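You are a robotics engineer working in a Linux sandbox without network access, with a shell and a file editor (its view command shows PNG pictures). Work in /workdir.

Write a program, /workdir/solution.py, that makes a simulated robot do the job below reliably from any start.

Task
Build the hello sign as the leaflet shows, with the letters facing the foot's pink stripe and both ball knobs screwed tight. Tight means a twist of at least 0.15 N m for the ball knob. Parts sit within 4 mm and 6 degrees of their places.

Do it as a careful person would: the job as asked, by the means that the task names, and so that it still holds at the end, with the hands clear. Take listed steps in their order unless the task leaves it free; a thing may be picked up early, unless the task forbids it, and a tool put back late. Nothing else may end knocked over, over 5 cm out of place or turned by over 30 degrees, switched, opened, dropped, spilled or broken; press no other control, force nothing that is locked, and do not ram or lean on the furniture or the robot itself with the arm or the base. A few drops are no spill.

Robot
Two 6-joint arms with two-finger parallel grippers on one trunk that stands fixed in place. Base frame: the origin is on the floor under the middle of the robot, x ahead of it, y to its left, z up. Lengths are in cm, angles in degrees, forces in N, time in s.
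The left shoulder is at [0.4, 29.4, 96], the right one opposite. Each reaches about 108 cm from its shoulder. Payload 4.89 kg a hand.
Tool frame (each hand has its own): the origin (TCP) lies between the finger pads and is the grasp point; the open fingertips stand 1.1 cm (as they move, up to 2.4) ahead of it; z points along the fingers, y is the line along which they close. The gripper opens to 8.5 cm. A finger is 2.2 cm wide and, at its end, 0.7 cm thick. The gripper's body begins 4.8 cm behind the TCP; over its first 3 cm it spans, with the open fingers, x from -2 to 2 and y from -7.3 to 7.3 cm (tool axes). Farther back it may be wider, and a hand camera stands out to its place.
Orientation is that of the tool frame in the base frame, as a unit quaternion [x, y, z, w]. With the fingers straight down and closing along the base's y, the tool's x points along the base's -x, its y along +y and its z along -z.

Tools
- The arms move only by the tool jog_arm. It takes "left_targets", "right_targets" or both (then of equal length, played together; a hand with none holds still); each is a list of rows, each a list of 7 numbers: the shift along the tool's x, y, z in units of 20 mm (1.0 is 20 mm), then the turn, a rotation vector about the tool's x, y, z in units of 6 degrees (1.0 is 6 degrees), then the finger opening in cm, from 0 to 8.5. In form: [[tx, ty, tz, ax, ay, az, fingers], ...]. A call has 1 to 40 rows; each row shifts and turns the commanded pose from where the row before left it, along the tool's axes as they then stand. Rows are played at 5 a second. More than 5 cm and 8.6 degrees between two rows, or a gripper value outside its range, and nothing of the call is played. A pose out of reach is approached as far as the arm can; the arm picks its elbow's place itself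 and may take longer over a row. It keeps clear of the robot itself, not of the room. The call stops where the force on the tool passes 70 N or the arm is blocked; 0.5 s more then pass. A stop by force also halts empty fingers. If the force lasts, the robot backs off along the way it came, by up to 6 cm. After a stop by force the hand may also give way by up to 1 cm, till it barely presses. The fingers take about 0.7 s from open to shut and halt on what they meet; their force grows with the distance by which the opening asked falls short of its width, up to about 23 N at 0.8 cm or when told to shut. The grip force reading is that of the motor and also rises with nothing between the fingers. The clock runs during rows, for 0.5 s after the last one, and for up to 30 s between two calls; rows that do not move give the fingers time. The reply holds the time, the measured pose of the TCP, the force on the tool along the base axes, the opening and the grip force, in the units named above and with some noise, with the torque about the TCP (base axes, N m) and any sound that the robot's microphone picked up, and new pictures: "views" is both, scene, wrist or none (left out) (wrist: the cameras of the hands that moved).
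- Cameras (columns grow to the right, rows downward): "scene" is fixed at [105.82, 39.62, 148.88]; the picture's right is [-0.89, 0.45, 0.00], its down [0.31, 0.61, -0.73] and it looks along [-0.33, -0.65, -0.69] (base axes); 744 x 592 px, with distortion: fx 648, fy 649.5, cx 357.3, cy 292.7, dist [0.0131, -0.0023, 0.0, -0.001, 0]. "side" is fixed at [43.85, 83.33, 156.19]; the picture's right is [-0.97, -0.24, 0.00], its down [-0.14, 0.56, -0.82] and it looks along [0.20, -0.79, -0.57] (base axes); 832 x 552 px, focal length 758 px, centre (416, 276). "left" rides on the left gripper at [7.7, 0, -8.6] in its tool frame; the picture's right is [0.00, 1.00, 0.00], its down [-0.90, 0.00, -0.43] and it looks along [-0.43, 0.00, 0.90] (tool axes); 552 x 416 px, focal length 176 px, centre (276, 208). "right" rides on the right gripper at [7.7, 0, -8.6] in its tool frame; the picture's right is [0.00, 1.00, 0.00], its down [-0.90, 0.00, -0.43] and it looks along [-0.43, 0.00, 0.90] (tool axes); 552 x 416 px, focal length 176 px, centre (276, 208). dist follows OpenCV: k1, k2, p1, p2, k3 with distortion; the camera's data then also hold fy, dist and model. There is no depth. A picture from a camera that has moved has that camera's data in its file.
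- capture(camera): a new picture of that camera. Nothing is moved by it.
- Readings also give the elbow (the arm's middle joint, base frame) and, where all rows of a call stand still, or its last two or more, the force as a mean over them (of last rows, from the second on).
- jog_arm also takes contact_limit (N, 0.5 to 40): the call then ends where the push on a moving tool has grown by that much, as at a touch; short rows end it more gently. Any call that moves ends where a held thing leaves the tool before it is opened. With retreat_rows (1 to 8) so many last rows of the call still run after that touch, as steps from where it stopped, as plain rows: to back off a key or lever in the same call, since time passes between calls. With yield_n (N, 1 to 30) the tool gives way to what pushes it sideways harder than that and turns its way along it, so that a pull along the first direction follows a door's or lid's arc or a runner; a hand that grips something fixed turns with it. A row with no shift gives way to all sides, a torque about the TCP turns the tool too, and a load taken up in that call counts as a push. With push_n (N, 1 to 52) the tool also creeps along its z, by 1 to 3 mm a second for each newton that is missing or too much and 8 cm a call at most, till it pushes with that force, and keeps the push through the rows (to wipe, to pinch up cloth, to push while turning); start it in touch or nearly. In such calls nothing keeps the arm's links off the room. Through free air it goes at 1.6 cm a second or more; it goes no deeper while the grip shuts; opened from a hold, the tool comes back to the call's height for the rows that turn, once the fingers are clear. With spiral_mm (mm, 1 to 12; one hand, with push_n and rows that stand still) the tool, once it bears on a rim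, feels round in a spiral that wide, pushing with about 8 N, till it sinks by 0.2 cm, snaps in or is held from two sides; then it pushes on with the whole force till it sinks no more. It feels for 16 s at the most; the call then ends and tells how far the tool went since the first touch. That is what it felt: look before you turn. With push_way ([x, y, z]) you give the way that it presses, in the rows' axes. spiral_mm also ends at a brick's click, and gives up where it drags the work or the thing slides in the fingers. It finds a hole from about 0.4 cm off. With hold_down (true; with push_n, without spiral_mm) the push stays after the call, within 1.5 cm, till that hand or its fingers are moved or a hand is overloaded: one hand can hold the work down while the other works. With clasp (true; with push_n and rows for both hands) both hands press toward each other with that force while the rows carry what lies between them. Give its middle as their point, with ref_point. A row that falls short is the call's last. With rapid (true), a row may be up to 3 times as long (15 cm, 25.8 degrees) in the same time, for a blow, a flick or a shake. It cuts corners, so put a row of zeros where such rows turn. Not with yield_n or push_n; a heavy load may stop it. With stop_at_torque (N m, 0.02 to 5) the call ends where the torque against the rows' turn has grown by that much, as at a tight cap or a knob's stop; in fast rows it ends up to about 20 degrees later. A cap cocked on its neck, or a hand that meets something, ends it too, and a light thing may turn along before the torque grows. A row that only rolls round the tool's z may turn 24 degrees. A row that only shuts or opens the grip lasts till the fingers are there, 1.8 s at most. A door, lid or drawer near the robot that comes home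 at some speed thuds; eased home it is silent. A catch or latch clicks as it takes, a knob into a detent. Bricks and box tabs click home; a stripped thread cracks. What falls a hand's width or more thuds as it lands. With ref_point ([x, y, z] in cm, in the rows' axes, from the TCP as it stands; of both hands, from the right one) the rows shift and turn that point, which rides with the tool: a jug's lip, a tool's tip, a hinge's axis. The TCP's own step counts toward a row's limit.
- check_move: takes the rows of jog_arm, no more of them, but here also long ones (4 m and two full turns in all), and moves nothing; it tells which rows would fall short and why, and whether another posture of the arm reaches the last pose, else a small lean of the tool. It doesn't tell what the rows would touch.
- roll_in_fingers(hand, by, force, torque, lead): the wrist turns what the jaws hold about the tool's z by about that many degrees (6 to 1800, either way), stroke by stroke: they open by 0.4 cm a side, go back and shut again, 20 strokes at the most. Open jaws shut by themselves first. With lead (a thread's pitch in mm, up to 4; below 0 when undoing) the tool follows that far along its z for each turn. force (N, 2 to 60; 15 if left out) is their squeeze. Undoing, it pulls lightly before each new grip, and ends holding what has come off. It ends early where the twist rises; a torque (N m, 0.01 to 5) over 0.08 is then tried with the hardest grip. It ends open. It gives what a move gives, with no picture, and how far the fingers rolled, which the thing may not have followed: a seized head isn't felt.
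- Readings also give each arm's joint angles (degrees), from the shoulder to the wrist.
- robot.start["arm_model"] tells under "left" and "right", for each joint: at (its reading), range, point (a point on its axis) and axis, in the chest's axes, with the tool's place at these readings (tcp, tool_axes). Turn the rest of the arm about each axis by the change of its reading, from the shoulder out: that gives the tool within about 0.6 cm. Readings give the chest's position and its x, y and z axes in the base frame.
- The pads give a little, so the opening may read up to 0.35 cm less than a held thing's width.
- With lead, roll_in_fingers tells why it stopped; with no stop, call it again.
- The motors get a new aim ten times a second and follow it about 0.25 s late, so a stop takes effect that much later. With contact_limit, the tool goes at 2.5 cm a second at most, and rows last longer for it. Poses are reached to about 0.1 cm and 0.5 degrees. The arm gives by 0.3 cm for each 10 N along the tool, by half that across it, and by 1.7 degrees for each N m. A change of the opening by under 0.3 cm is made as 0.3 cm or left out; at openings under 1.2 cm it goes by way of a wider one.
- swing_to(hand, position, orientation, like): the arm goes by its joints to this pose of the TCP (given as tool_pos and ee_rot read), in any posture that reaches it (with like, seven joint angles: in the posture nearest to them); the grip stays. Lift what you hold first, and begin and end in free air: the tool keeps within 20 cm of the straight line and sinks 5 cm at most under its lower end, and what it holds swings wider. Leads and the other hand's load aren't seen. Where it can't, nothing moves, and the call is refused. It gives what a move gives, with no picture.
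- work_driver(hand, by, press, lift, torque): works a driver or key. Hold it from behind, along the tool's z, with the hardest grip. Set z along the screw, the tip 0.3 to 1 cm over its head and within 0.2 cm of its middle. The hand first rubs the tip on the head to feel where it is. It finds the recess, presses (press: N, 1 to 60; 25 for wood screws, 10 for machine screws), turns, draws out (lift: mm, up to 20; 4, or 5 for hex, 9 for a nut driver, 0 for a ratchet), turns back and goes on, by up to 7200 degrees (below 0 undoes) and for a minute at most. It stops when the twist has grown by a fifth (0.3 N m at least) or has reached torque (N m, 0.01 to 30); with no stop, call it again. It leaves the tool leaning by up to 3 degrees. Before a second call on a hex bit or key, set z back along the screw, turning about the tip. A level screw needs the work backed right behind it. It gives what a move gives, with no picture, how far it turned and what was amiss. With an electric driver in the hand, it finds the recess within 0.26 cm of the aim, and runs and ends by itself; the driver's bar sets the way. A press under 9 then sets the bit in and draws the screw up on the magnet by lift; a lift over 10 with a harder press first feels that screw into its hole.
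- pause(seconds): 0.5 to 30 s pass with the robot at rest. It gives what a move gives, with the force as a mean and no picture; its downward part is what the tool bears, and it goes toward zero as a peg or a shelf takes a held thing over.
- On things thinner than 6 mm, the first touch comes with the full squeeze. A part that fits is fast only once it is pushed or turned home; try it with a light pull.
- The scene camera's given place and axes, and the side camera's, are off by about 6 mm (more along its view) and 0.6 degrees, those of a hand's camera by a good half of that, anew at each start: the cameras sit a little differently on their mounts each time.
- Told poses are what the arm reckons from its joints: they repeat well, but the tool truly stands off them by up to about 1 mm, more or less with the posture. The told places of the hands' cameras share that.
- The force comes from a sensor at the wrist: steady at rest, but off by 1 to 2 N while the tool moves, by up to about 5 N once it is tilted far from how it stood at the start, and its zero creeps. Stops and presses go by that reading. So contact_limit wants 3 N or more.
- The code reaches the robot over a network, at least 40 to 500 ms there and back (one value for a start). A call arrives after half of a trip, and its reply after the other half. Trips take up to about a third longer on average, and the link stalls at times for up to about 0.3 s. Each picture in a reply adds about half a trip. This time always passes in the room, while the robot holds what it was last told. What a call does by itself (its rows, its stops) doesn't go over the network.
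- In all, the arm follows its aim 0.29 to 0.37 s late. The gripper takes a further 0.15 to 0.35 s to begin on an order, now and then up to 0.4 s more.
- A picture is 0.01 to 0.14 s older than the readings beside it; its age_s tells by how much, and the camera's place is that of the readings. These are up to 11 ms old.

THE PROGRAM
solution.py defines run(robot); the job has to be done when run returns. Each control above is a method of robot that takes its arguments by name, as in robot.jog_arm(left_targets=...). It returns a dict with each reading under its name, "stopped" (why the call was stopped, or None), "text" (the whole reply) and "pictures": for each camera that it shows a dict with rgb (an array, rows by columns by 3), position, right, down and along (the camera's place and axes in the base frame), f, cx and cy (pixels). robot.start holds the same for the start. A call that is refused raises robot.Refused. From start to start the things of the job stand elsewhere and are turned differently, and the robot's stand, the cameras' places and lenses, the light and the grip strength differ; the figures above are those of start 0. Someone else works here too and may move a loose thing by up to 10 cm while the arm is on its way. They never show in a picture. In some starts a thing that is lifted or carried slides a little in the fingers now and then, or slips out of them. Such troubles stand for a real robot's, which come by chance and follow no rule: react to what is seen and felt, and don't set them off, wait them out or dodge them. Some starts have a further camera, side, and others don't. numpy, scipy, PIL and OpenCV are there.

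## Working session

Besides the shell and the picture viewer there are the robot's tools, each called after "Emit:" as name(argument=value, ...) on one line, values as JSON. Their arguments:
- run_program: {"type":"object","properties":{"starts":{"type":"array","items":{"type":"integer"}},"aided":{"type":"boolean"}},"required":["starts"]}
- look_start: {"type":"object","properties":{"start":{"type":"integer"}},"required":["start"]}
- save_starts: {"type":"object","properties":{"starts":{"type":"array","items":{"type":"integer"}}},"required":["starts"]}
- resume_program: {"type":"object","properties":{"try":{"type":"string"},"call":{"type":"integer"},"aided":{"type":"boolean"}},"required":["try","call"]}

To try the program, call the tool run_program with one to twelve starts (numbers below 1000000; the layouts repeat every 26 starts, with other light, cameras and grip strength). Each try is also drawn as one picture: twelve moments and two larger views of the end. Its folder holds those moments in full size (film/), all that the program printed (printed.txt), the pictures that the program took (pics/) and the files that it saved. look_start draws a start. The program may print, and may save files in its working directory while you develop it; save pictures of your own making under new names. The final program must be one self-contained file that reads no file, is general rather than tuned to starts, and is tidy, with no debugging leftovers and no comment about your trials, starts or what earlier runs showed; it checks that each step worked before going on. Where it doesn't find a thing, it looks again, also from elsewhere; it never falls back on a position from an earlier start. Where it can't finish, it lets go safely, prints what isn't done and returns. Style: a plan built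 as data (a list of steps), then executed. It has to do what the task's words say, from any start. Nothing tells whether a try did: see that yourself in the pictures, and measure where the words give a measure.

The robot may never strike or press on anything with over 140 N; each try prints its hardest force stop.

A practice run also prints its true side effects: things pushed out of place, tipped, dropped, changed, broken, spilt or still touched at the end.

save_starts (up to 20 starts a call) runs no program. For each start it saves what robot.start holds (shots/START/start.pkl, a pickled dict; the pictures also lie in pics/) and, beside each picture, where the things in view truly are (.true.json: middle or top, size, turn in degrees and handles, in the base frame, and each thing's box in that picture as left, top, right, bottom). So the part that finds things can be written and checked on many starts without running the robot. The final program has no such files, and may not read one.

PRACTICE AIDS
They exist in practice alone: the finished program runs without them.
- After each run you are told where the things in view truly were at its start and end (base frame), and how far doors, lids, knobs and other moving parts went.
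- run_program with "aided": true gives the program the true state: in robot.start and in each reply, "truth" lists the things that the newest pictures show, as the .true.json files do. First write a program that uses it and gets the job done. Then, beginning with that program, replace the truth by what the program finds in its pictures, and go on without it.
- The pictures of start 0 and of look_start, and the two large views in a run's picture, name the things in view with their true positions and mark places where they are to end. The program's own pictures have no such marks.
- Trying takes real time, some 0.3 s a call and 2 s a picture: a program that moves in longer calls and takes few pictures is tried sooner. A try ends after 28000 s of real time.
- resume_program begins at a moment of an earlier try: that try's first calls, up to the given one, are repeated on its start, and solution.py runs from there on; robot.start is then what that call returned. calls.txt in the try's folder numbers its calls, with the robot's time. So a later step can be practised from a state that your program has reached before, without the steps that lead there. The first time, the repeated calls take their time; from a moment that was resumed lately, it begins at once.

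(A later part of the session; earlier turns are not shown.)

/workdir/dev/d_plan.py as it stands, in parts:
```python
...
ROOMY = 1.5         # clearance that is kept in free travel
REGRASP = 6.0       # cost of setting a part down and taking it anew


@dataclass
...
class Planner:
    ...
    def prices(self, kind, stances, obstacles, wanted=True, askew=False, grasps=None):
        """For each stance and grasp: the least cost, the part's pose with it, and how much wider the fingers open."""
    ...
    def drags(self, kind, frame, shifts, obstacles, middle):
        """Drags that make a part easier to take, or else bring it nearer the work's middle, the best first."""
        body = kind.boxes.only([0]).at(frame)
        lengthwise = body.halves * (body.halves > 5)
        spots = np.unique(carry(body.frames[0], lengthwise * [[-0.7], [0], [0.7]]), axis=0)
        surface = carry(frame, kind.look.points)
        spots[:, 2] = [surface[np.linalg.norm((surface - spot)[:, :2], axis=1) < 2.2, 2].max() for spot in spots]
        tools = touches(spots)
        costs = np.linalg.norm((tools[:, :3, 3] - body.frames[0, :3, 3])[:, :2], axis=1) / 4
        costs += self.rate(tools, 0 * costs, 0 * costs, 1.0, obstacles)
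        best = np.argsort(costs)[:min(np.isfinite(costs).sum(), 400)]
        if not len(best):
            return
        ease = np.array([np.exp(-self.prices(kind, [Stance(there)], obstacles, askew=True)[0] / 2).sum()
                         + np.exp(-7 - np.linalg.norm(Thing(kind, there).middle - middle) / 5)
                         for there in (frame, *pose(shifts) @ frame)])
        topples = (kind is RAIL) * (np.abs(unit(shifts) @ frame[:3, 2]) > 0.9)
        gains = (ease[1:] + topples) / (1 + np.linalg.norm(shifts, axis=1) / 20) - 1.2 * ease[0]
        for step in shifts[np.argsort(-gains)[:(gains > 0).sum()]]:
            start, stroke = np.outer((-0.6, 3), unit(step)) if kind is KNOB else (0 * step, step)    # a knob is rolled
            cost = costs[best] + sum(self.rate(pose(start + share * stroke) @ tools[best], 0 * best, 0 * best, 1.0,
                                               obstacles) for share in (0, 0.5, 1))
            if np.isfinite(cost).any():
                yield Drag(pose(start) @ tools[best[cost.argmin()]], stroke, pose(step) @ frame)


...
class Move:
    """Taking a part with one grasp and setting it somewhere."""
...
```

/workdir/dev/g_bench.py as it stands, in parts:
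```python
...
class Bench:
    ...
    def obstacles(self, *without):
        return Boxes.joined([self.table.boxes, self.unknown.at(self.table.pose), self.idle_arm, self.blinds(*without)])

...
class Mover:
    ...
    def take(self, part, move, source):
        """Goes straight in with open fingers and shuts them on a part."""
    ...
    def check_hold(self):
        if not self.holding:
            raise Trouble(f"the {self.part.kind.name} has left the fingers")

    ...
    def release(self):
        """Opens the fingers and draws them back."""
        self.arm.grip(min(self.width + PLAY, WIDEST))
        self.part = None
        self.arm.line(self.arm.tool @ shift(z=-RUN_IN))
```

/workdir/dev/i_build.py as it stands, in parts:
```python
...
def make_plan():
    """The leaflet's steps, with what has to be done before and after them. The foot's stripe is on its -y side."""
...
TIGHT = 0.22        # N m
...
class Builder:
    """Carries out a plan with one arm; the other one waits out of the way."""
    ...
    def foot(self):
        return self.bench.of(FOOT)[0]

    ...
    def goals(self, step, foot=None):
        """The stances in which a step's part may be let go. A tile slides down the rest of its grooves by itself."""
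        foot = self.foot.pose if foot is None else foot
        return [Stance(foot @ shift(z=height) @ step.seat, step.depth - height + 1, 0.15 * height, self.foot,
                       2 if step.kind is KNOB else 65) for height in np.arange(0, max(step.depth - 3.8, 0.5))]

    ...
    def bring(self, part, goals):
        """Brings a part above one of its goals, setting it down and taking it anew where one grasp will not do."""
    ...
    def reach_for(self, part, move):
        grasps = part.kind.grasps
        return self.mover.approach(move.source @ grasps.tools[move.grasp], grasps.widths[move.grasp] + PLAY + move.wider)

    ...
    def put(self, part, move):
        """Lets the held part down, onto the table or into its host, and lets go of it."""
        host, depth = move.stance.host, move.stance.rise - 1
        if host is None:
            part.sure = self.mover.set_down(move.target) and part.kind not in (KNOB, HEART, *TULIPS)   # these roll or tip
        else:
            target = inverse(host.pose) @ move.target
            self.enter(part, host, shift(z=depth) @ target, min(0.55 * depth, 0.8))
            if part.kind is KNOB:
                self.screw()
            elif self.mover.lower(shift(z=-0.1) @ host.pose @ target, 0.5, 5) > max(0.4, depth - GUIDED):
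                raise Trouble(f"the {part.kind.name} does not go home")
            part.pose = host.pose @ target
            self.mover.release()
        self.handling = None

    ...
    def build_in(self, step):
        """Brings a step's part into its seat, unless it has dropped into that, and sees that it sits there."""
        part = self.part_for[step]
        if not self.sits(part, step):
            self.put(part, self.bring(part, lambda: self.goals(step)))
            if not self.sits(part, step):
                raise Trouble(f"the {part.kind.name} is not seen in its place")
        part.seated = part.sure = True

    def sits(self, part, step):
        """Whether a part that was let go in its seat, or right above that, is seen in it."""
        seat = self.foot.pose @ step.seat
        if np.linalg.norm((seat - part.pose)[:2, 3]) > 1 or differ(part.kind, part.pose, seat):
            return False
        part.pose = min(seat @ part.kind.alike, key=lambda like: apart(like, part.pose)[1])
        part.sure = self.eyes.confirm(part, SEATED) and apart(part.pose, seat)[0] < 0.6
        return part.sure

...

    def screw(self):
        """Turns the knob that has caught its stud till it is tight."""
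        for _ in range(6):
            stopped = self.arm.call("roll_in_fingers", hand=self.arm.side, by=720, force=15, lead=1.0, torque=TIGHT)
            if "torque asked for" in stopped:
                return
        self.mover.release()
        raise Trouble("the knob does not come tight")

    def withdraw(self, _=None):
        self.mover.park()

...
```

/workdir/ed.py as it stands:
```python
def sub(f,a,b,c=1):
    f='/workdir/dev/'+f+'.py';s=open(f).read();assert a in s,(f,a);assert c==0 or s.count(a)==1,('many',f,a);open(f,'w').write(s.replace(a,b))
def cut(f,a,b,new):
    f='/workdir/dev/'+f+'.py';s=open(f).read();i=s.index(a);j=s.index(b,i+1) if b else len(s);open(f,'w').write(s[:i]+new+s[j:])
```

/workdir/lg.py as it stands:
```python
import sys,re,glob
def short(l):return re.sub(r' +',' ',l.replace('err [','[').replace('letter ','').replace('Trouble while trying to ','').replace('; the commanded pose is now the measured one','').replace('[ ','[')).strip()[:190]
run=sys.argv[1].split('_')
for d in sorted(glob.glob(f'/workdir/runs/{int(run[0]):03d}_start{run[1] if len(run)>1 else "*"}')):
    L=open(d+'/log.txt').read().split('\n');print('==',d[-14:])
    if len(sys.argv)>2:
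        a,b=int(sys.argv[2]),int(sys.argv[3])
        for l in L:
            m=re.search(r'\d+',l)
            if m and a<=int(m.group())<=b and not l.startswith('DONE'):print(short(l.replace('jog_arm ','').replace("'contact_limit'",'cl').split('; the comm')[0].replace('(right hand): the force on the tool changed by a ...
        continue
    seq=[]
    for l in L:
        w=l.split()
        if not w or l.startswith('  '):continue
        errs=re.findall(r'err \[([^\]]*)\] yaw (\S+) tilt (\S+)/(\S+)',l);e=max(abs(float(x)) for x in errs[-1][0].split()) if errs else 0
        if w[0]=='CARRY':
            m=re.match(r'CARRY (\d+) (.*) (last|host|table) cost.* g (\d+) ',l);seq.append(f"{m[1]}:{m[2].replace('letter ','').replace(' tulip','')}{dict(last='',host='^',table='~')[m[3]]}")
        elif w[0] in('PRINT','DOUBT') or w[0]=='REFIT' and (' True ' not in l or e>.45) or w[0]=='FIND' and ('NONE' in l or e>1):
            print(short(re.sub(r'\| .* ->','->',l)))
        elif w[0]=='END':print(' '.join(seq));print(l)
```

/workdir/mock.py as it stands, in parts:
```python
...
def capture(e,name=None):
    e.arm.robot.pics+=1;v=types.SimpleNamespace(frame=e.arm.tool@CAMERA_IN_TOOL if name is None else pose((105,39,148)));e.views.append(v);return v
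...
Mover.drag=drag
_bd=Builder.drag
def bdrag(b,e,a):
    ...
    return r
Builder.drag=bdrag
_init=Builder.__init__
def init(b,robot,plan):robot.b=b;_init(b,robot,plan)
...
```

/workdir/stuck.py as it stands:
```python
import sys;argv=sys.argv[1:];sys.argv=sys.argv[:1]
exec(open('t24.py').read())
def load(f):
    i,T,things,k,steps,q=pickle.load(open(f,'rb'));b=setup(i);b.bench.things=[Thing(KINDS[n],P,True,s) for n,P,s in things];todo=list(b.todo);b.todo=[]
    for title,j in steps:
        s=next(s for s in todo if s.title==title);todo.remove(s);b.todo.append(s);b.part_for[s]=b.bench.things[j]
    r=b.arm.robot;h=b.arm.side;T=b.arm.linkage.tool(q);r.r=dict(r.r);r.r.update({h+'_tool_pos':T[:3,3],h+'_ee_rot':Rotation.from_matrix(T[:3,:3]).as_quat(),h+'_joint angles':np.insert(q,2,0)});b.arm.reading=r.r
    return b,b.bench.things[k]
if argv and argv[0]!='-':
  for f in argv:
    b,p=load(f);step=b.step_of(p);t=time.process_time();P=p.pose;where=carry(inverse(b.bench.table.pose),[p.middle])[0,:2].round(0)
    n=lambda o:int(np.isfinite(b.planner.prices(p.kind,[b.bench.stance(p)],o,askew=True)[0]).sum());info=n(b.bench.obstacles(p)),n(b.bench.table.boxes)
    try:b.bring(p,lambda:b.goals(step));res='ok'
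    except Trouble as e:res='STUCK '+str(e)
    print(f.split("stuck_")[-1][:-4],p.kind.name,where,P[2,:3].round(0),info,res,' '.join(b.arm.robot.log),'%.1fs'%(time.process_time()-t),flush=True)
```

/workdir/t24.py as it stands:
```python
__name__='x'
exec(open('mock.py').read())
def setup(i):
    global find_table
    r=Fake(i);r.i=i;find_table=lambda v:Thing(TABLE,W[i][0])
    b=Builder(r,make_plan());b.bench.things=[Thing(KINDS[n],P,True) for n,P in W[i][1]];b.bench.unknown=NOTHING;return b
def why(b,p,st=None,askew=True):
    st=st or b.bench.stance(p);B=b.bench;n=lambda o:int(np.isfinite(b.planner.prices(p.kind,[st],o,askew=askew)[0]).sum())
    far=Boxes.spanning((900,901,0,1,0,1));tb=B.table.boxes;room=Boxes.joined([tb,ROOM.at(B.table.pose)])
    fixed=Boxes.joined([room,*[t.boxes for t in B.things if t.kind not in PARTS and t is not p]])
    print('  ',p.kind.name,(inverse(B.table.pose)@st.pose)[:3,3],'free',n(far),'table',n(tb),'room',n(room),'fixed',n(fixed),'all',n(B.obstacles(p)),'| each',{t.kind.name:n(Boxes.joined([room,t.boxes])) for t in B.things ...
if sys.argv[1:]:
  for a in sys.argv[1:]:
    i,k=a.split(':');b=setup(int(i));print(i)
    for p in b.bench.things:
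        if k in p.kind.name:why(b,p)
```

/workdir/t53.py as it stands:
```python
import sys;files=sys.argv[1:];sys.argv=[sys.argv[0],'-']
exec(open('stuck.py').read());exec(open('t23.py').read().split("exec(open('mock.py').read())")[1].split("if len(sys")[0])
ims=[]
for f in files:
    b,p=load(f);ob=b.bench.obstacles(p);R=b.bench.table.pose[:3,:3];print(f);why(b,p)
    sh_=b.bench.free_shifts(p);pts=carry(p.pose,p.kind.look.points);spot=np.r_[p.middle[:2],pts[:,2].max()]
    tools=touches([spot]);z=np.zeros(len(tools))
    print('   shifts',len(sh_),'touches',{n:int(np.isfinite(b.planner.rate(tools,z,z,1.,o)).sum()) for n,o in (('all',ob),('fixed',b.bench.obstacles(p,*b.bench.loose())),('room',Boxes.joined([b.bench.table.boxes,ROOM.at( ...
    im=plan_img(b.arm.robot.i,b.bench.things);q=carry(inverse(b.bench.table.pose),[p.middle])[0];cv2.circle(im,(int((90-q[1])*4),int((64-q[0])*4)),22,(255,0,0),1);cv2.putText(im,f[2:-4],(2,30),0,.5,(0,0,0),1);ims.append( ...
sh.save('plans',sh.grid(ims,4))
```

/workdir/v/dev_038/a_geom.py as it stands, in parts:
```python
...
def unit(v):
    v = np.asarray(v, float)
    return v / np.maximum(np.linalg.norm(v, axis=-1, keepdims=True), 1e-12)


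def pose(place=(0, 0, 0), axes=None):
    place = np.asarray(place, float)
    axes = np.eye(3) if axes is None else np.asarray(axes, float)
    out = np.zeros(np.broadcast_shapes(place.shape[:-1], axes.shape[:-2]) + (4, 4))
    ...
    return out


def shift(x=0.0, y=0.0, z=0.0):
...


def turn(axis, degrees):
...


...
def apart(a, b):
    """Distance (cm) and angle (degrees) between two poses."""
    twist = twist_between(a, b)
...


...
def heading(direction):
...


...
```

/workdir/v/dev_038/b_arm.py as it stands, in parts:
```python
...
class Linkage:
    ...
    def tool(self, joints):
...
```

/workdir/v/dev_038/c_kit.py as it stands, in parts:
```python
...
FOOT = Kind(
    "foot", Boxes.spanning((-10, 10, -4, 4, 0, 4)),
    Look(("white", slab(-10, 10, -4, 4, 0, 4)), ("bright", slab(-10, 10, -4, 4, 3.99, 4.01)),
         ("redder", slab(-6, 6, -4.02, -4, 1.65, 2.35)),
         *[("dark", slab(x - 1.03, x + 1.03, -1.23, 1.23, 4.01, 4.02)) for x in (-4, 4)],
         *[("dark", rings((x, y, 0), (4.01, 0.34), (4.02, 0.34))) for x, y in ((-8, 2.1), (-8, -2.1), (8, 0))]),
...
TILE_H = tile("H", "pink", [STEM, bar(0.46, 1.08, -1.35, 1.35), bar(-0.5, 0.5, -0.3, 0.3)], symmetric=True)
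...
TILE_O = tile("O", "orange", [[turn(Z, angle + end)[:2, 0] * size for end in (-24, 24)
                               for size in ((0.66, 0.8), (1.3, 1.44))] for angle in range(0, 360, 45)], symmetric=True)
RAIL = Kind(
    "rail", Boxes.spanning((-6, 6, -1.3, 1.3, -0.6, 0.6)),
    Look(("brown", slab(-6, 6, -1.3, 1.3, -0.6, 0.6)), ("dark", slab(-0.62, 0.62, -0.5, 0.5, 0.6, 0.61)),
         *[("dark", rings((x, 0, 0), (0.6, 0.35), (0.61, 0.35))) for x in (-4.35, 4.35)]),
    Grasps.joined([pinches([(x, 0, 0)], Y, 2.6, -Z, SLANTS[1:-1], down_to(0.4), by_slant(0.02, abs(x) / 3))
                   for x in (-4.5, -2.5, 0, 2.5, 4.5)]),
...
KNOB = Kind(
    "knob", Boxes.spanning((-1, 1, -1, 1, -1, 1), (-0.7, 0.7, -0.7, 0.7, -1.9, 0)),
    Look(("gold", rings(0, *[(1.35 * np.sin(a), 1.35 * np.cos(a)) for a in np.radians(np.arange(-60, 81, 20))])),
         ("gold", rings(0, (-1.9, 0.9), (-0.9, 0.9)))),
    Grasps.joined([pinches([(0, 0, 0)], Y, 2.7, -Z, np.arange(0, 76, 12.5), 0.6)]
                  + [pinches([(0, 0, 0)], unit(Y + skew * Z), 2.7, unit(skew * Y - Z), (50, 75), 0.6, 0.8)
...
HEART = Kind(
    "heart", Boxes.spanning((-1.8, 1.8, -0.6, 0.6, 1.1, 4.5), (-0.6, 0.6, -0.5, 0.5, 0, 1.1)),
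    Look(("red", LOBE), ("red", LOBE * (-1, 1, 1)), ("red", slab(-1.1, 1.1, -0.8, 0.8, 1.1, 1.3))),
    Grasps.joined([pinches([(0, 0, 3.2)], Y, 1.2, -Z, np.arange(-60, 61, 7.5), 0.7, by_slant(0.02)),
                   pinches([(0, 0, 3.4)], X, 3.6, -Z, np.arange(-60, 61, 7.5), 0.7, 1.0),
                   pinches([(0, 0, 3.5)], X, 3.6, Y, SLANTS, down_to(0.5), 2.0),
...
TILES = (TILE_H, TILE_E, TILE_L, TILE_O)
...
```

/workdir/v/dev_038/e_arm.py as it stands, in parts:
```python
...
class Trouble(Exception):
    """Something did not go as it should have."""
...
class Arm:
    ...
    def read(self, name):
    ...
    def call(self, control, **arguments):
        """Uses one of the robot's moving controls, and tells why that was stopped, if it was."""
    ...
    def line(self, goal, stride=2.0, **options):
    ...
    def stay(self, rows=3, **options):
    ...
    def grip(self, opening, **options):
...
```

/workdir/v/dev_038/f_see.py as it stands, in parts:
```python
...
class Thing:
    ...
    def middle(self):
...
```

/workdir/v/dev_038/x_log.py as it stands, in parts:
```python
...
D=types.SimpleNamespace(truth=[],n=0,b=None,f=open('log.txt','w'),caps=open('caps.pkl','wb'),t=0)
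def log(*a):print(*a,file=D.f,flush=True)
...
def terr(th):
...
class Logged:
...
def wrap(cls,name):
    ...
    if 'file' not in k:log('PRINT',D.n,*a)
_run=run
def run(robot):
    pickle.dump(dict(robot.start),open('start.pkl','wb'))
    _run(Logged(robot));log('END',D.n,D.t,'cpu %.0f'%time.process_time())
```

View /workdir/v/plans.png

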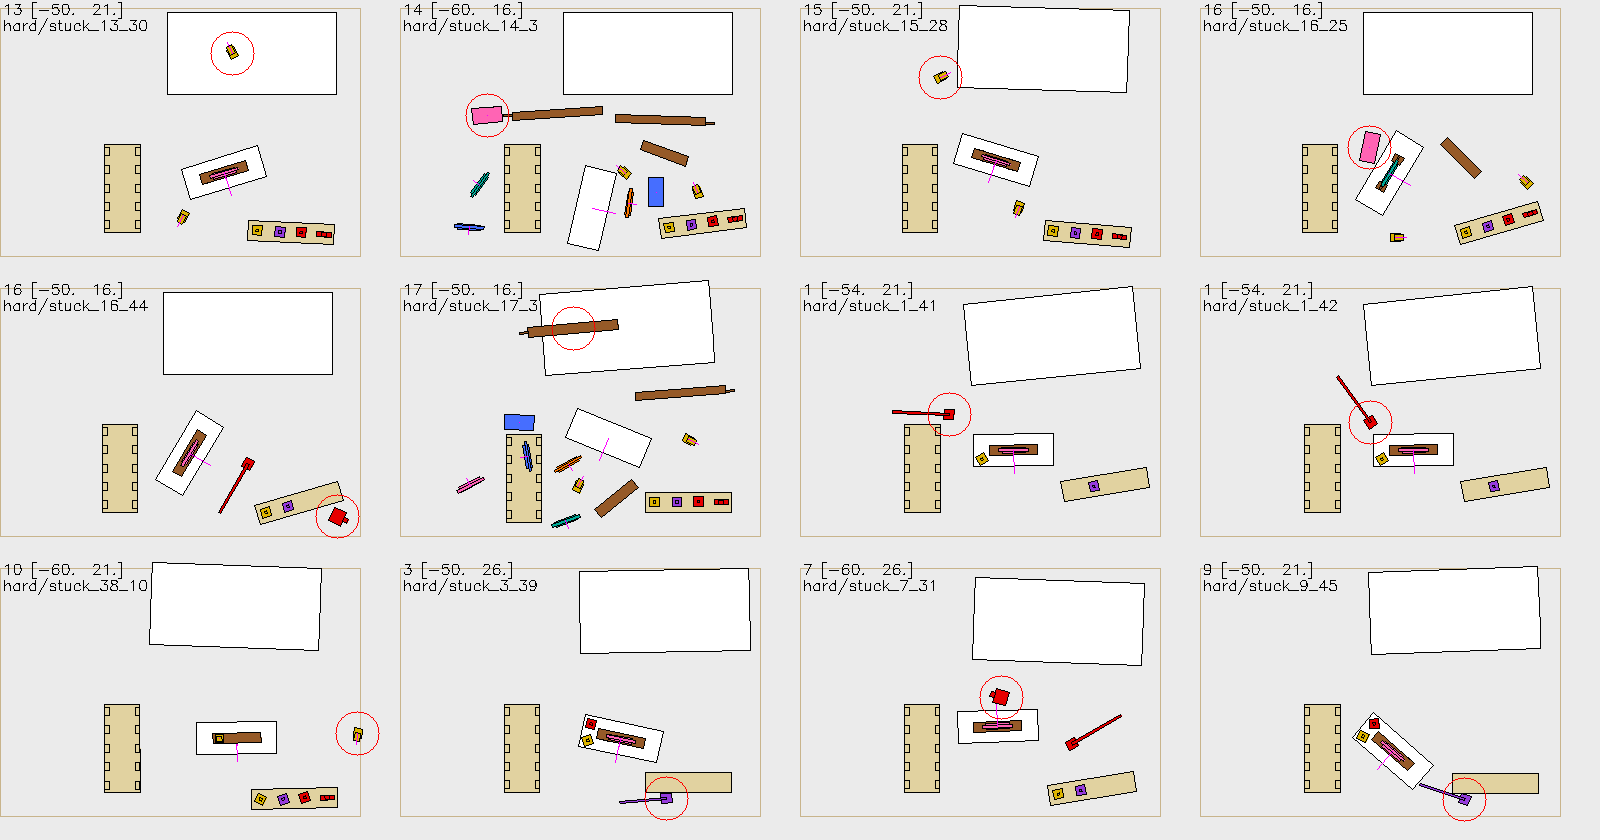

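```bash
cd /workdir && sed -i 's/\[(s@R).round() for s,t in/[(d.stroke@R).round() for d in/' t53.py && python3 t53.py v/knob/stuck_2_k0316.pkl | cut -c1-220; V=1 python3 stuck.py v/knob/stuck_2_k0316.pkl | cut -c1-160; python3 -c "
import cv2;im=cv2.imread('v/plans.png');cv2.imwrite('v/plans.png',cv2.resize(im[100:280,130:400],None,fx=2,fy=2))"
```

```text
v/knob/stuck_2_k0316.pkl
   knob [4.67 2.29 1.27] free 104 table 61 room 10 fixed 5 all 0 | each {'heart': 4, 'tulip block': 5, 'red tulip': 2}
   shifts 14 touches {'all': 112, 'fixed': 237, 'room': 253, 'table': 2477} drags [array([3., 1., 0.]), array([3., 0., 0.]), array([3., 1., 0.])]
  drag [2.77 1.15 0.  ] slant 40
  drag [2.77 1.15 0.  ] slant 35
  drag [3. 0. 0.] slant 35
  drag [2.77 1.15 0.  ] slant 40
  drag [2.77 1.15 0.  ] slant 40
  drag [2.77 1.15 0.  ] slant 40
  drag [2.12 2.12 0.  ] slant 40
  drag [1.15 2.77 0.  ] slant 35
  drag [1.15 2.77 0.  ] slant 35
  drag [1.15 2.77 0.  ] slant 30
2_k0316 knob [5. 2.] [1. 0. 0.] (0, 61) STUCK the knob cannot be taken DRAG DRAG DRAG DRAG DRAG DRAG DRAG DRAG DRAG DRAG 61.5s
```

View /workdir/v/plans.png

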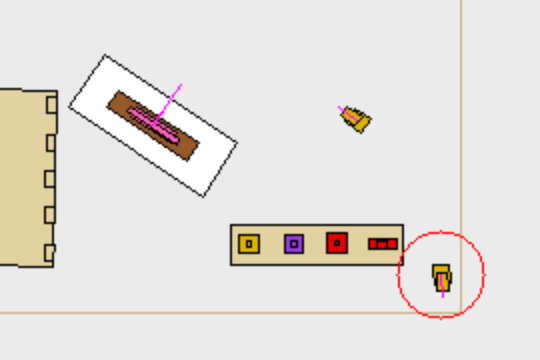

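```bash
cd /workdir && python3 - <<'E'
from ed import *
cut('d_plan','''            start, stroke = np.outer''','''            cost = costs[best] + sum(''','''            start, stroke, step = np.outer(ROLL, unit(step)) if kind is KNOB else (0 * step, step, step)
''')
sub('d_plan','''REGRASP = 6.0       # cost of setting a part down and taking it anew
''','''REGRASP = 6.0       # cost of setting a part down and taking it anew
ROLL = (-0.6, 3.0, 1.3)     # a fingertip that rolls a knob: where it starts, how far it goes, how far the knob goes
''')
s=open('mock.py').read();i=s.index('_bd=Builder.drag');j=s.index('Builder.drag=bdrag\n')+len('Builder.drag=bdrag\n');open('mock.py','w').write(s[:i]+s[j:])
E
python3 stuck.py v/knob/stuck_2_k0316.pkl v/hard/stuck_38_10.pkl | cut -c1-160; grep -h -B1 -A0 "roll_in" runs/038_start{7,24}/log.txt | sed 's/{.*}//; s/roll_in_fingers screw<put<build_in<do//' | cut -c1-330 | head -12;  grep -h "roll_in" runs/03[3-8]*/log.txt | grep "asked for" | sed 's/{.*}//' | awk '{print $1,$6,$7,$8,$9,$10,$11,$12}' | tr '\n' ';'
```

```text
2_k0316 knob [5. 2.] [1. 0. 0.] (0, 61) ok red^ knob~ knob~ knob 36.1s
38_10 knob [21.  1.] [ 1. -0.  0.] (0, 65) ok red^ DRAG DRAG knob~ knob 24.8s
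  350 jog_arm line<lower<feel_in<enter<put 8  810.9 [87.74, -23.21, 102.64] [1.7, 0.1, 0.3] 2.67 stopped in row 8 (right hand): the force on the tool changed by as much as was asked; the commanded pose now lies on the row's line, as far along as the tool got
  351 roll_in_fingers put<build_in<do 0  855.2 [87.72, -23.32, 102.43] [0.5, 0.4, -0.2] 4.0  fingers rolled: 720.0
  352 roll_in_fingers put<build_in<do 0  905.5 [87.84, -23.39, 102.24] [1.3, -0.8, -0.3] 3.92  fingers rolled: 720.0
  353 roll_in_fingers put<build_in<do 0  964.7 [87.69, -23.34, 102.08] [0.9, 0.1, -0.3] 3.92 the twist at the wrist rose to the torque asked for fingers rolled: 668.0
--
  417 jog_arm line<lower<feel_in<enter<put 8  1098.5 [87.96, -32.01, 102.64] [0.8, -0.2, 1.7] 2.67 
  418 roll_in_fingers put<build_in<do 0  1150.9 [88.05, -31.87, 102.46] [1.3, -0.6, -0.5] 3.97  fingers rolled: 720.0
  419 roll_in_fingers put<build_in<do 0  1204.2 [87.96, -31.9, 102.34] [0.7, -0.2, 0.4] 3.97  fingers rolled: 720.0
  420 roll_in_fingers put<build_in<do 0  1265.5 [87.92, -31.86, 102.21] [0.5, 0.0, -0.8] 4.05 the twist at the wrist rose to the torque asked for fingers rolled: 670.0
--
  486 jog_arm line<lower<feel_in<enter<put 8  1016.6 [84.48, -15.65, 102.62] [-1.1, -0.8, 1.4] 2.62 stopped in row 8 (right hand): the force on the tool changed by as much as was asked; the commanded pose now lies on the row's line, as far along as the tool got
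  487 roll_in_fingers put<build_in<do 0  1059.7 [84.49, -15.83, 102.43] [-1.4, 0.3, 0.6] 3.9  fingers rolled: 720.0
499 [75.76, -29.28, 102.16] [-0.2, -0.1, -0.4] 3.93;550 [74.06, -37.8, 102.24] [0.1, 0.2, -0.7] 4.09;427 [84.57, -12.47, 102.18] [0.0, -0.2, 0.1] 3.92;475 [86.77, -21.13, 102.11] [0.2, -0.3, 0.4] 4.0;476 [84.55, -28.35, 102.29] [-0.2, 0.7, -0.9] 3.96;498 [79.0, 45.15, 102.17] [0.4, -0.7, 0.2] 3.89;575 [72.15, 50.79, 102.26] [0.2, -0.7, 0.3] 3.89;490 [84.55, -15.99, 102.31] [-0.7, -0.6, 0.1] 4.03;540 [84.31, -24.37, 102.12] [-1.4, -0.1, 0.5] 3.9;353 [87.69, -23.34, 102.08] [0.9, 0.1, -0.3] 3.92;420 [87.92, -31.86, 102.21] [0.5, 0.0, -0.8] 4.05;
```

```bash
cd /workdir && python3 - <<'E'
from ed import *
sub('i_build','''            if part.kind is KNOB:
                self.screw()
            elif self.mover''','''            if part.kind is KNOB:
                return self.screw(part, host.pose @ target)
            if self.mover''')
sub('i_build','''        """Brings a step's part into its seat, unless it has dropped into that, and sees that it sits there."""
        part = self.part_for[step]
        if not self.sits(part, step):
            self.put(part, self.bring(part, lambda: self.goals(step)))
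            if not self.sits(part, step):
                raise Trouble(f"the {part.kind.name} is not seen in its place")
        part.seated = part.sure = True

    def sits(self, part, step):''','''        """Brings a step's part into its seat, unless it is in that already, and sees that it sits there."""
        part = self.part_for[step]
        if part.kind is KNOB and self.sits(part, step, 1.2):
            self.screw_anew(part, step)
        elif not self.sits(part, step):
            self.put(part, self.bring(part, lambda: self.goals(step)))
        if not self.sits(part, step):
            raise Trouble(f"the {part.kind.name} is not seen in its place")
        part.seated = True

    def sits(self, part, step, within=0.6):''')
sub('i_build','''apart(part.pose, seat)[0] < 0.6''','''apart(part.pose, seat)[0] < within''')
cut('i_build','    def screw(self)','    def withdraw','''    def screw(self, knob, seat):
        """Turns a knob that has caught its stud till it is tight, with the hand kept over its seat."""
        knob.pose, self.handling = seat, None
        try:
            for _ in range(6):
                stopped = self.arm.call("roll_in_fingers", hand=self.arm.side, by=720, force=15, lead=1.0, torque=TIGHT)
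                self.mover.check_hold()
                if "torque asked for" in stopped:
                    return
                self.arm.opening = self.arm.gap
                self.arm.line(shift(*(seat - self.arm.tool)[:2, 3]) @ self.arm.tool)
            raise Trouble("the knob does not come tight")
        finally:
            self.mover.release()

    def screw_anew(self, knob, step):
        """Takes hold of a knob that is on its stud, and screws it tight."""
        (seat,) = self.goals(step)
        (costs,), (poses,), _ = self.planner.prices(KNOB, [seat], self.bench.obstacles(knob))
        move = Move(costs.min(), costs.argmin(), poses[costs.argmin()], 0.0, seat, seat.pose, True)
        if not (np.isfinite(move.cost) and self.reach_for(knob, move)):
            raise Trouble("the hand cannot get at the knob")
        self.mover.take(knob, move, move.source)
        self.screw(knob, seat.pose)

''')
E
cat > dev/x_t4.py <<'E'

# induced drops: dev only
D.left=None;D.dropped=collections.Counter();D.rng=None
@wrap(Builder,'carry')
def w_c4(old,b,part,m,src):
    if D.rng is None:D.rng=np.random.default_rng(int(b.foot.pose[0,3]*1000))
    D.armed=part.kind is not FOOT and not D.dropped[part] and D.rng.random()<(.35 if part.kind in (KNOB,*TILES) else .6);D.left=int(D.rng.integers(3,25))
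    try:old(b,part,m,src)
    finally:D.armed=False
@wrap(Arm,'jog')
def w_j4(old,a,poses,**o):
    if not getattr(D,'armed',0) or not D.b.mover.part or o or a.gap>D.b.mover.width+.3:return old(a,poses,**o)
    if len(poses)<=D.left:D.left-=len(poses);return old(a,poses,**o)
    p=D.b.mover.part;old(a,poses[:D.left+1]);D.armed=False;D.dropped[p]+=1
    log('PRINT',D.n,'INDUCED',p.kind.name,'from',Thing(p.kind,a.tool@D.b.mover.hold).middle.round(0))
    a.grip(min(a.gap+1.5,8.5));a.stay(4);a.grip(0);raise Trouble('induced')
_sa=Builder.build_in
def bi4(b,step):
    _sa(b,step)
    if step.kind is KNOB and 'right' in step.title and not D.dropped['k']:D.dropped['k']=1;b.part_for[step].seated=False;raise Trouble('induced retighten')
Builder.build_in=bi4
E
python3 - <<'E'
s=open('/workdir/dev/x_log.py').read()
s=s.replace("    _run(Logged(robot));log(","    r=Logged(robot);_run(r);final(r);log(")
s=s.replace("_run=run\n","""def final(r):
    r.capture(camera='scene');T=D.truth;f=[t for t in T if t['name']=='sign foot']
    if not f:return
    F=D.b.foot.pose;F=pose((*f[0]['centre'][:2],74))@turn(Z,heading(F[:3,0]));out=[]
    for s in make_plan():
        if s.kind:
            m=re.match(r'err \\[(.*)\\] yaw (\\S+) tilt \\S+/(\\S+)',terr(Thing(s.kind,F@s.seat)))
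            if not m:out.append(s.kind.name+' ?');continue
            e=np.linalg.norm([float(x) for x in m[1].split()]);y=0 if len(s.kind.alike)>2 else (int(m[2])+90)%180-90 if s.kind in(RAIL,HEART,TILE_O,TILE_H) else int(m[2])
            out.append('%s %.2f/%d/%s'%(s.kind.name.replace('letter ','').replace(' tulip',''),e,abs(y),m[3]))
    log('PRINT',D.n,'FINAL',', '.join(out))
import re
_run=run
""");open('/workdir/dev/x_log.py','w').write(s)
E
sed -i "s/.strip()\[:190\]/.strip()[:330 if 'FINAL' in l else 190]/" lg.py; ./par.sh mock.py 3 13 | cut -c1-200; ./mkd.sh x_log.py x_t4.py
```

```text
3 35s calls 351 rows 2368 pics 99 post~ post post~ post O L L~ L E H rail knob~ knob knob~ knob red^ heart yellow red purple 
13 36s calls 383 rows 2603 pics 101 post~ post post~ post O~ O L L E H~ H rail~ rail knob~ knob knob~ knob red^ heart yellow red purple 
```

```bash
cd /workdir && ls && cat mkd.sh && cat dev/x_t4.py && wc -l dev/*.py solution.py
```

```text
__pycache__
dev
drops.py
e1.py
ed.py
hops.py
k0.py
knobs.py
lg.py
lib.py
mk.sh
mkd.sh
mkr.py
mock.py
par.sh
pics
runs
sh.py
shots
solution.py
st2f.py
start0
stuck.py
t1.py
t10.py
t11.py
t12.py
t13.py
t14.py
t15.py
t2.py
t20.py
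t21.py
t22.py
t23.py
t24.py
t25.py
t26.py
t27.py
t3.py
t30.py
t31.py
t32.py
t33.py
t34.py
t35.py
t36.py
t3p.py
t4.py
t40.py
t41.py
t42.py
t43.py
t44.py
t45.py
t46.py
t47.py
t48.py
t49.py
t5.py
t50.py
t51.py
t52.py
t53.py
t54.py
t55.py
t6.py
t7.py
t8.py
t9.py
tr.py
v
#!/bin/bash
./mk.sh a_geom.py b_arm.py c_kit.py d_plan.py e_arm.py f_see.py g_bench.py h_eyes.py i_build.py "$@"

# induced drops: dev only
D.left=None;D.dropped=collections.Counter();D.rng=None
@wrap(Builder,'carry')
def w_c4(old,b,part,m,src):
    if D.rng is None:D.rng=np.random.default_rng(int(b.foot.pose[0,3]*1000))
    D.armed=part.kind is not FOOT and not D.dropped[part] and D.rng.random()<(.35 if part.kind in (KNOB,*TILES) else .6);D.left=int(D.rng.integers(3,25))
    try:old(b,part,m,src)
    finally:D.armed=False
@wrap(Arm,'jog')
def w_j4(old,a,poses,**o):
    if not getattr(D,'armed',0) or not D.b.mover.part or o or a.gap>D.b.mover.width+.3:return old(a,poses,**o)
    if len(poses)<=D.left:D.left-=len(poses);return old(a,poses,**o)
    p=D.b.mover.part;old(a,poses[:D.left+1]);D.armed=False;D.dropped[p]+=1
    log('PRINT',D.n,'INDUCED',p.kind.name,'from',Thing(p.kind,a.tool@D.b.mover.hold).middle.round(0))
    a.grip(min(a.gap+1.5,8.5));a.stay(4);a.grip(0);raise Trouble('induced')
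_sa=Builder.build_in
def bi4(b,step):
    _sa(b,step)
    if step.kind is KNOB and 'right' in step.title and not D.dropped['k']:D.dropped['k']=1;b.part_for[step].seated=False;raise Trouble('induced retighten')
Builder.build_in=bi4
   182 dev/a_geom.py
    96 dev/b_arm.py
   259 dev/c_kit.py
   281 dev/d_plan.py
    86 dev/e_arm.py
   395 dev/f_see.py
   209 dev/g_bench.py
   181 dev/h_eyes.py
   444 dev/i_build.py
    24 dev/x1.py
    15 dev/x10.py
    22 dev/x11.py
    38 dev/x2.py
    26 dev/x3.py
    19 dev/x4.py
    27 dev/x5.py
    18 dev/x6.py
    13 dev/x7.py
     9 dev/x8.py
     5 dev/x9.py
    60 dev/x_base.py
    99 dev/x_lab.py
    88 dev/x_log.py
    15 dev/x_resume.py
    34 dev/x_t1.py
    30 dev/x_t2.py
    30 dev/x_t2b.py
    26 dev/x_t3.py
    21 dev/x_t4.py
    28 dev/x_truth.py
  2242 solution.py
  5022 total
```

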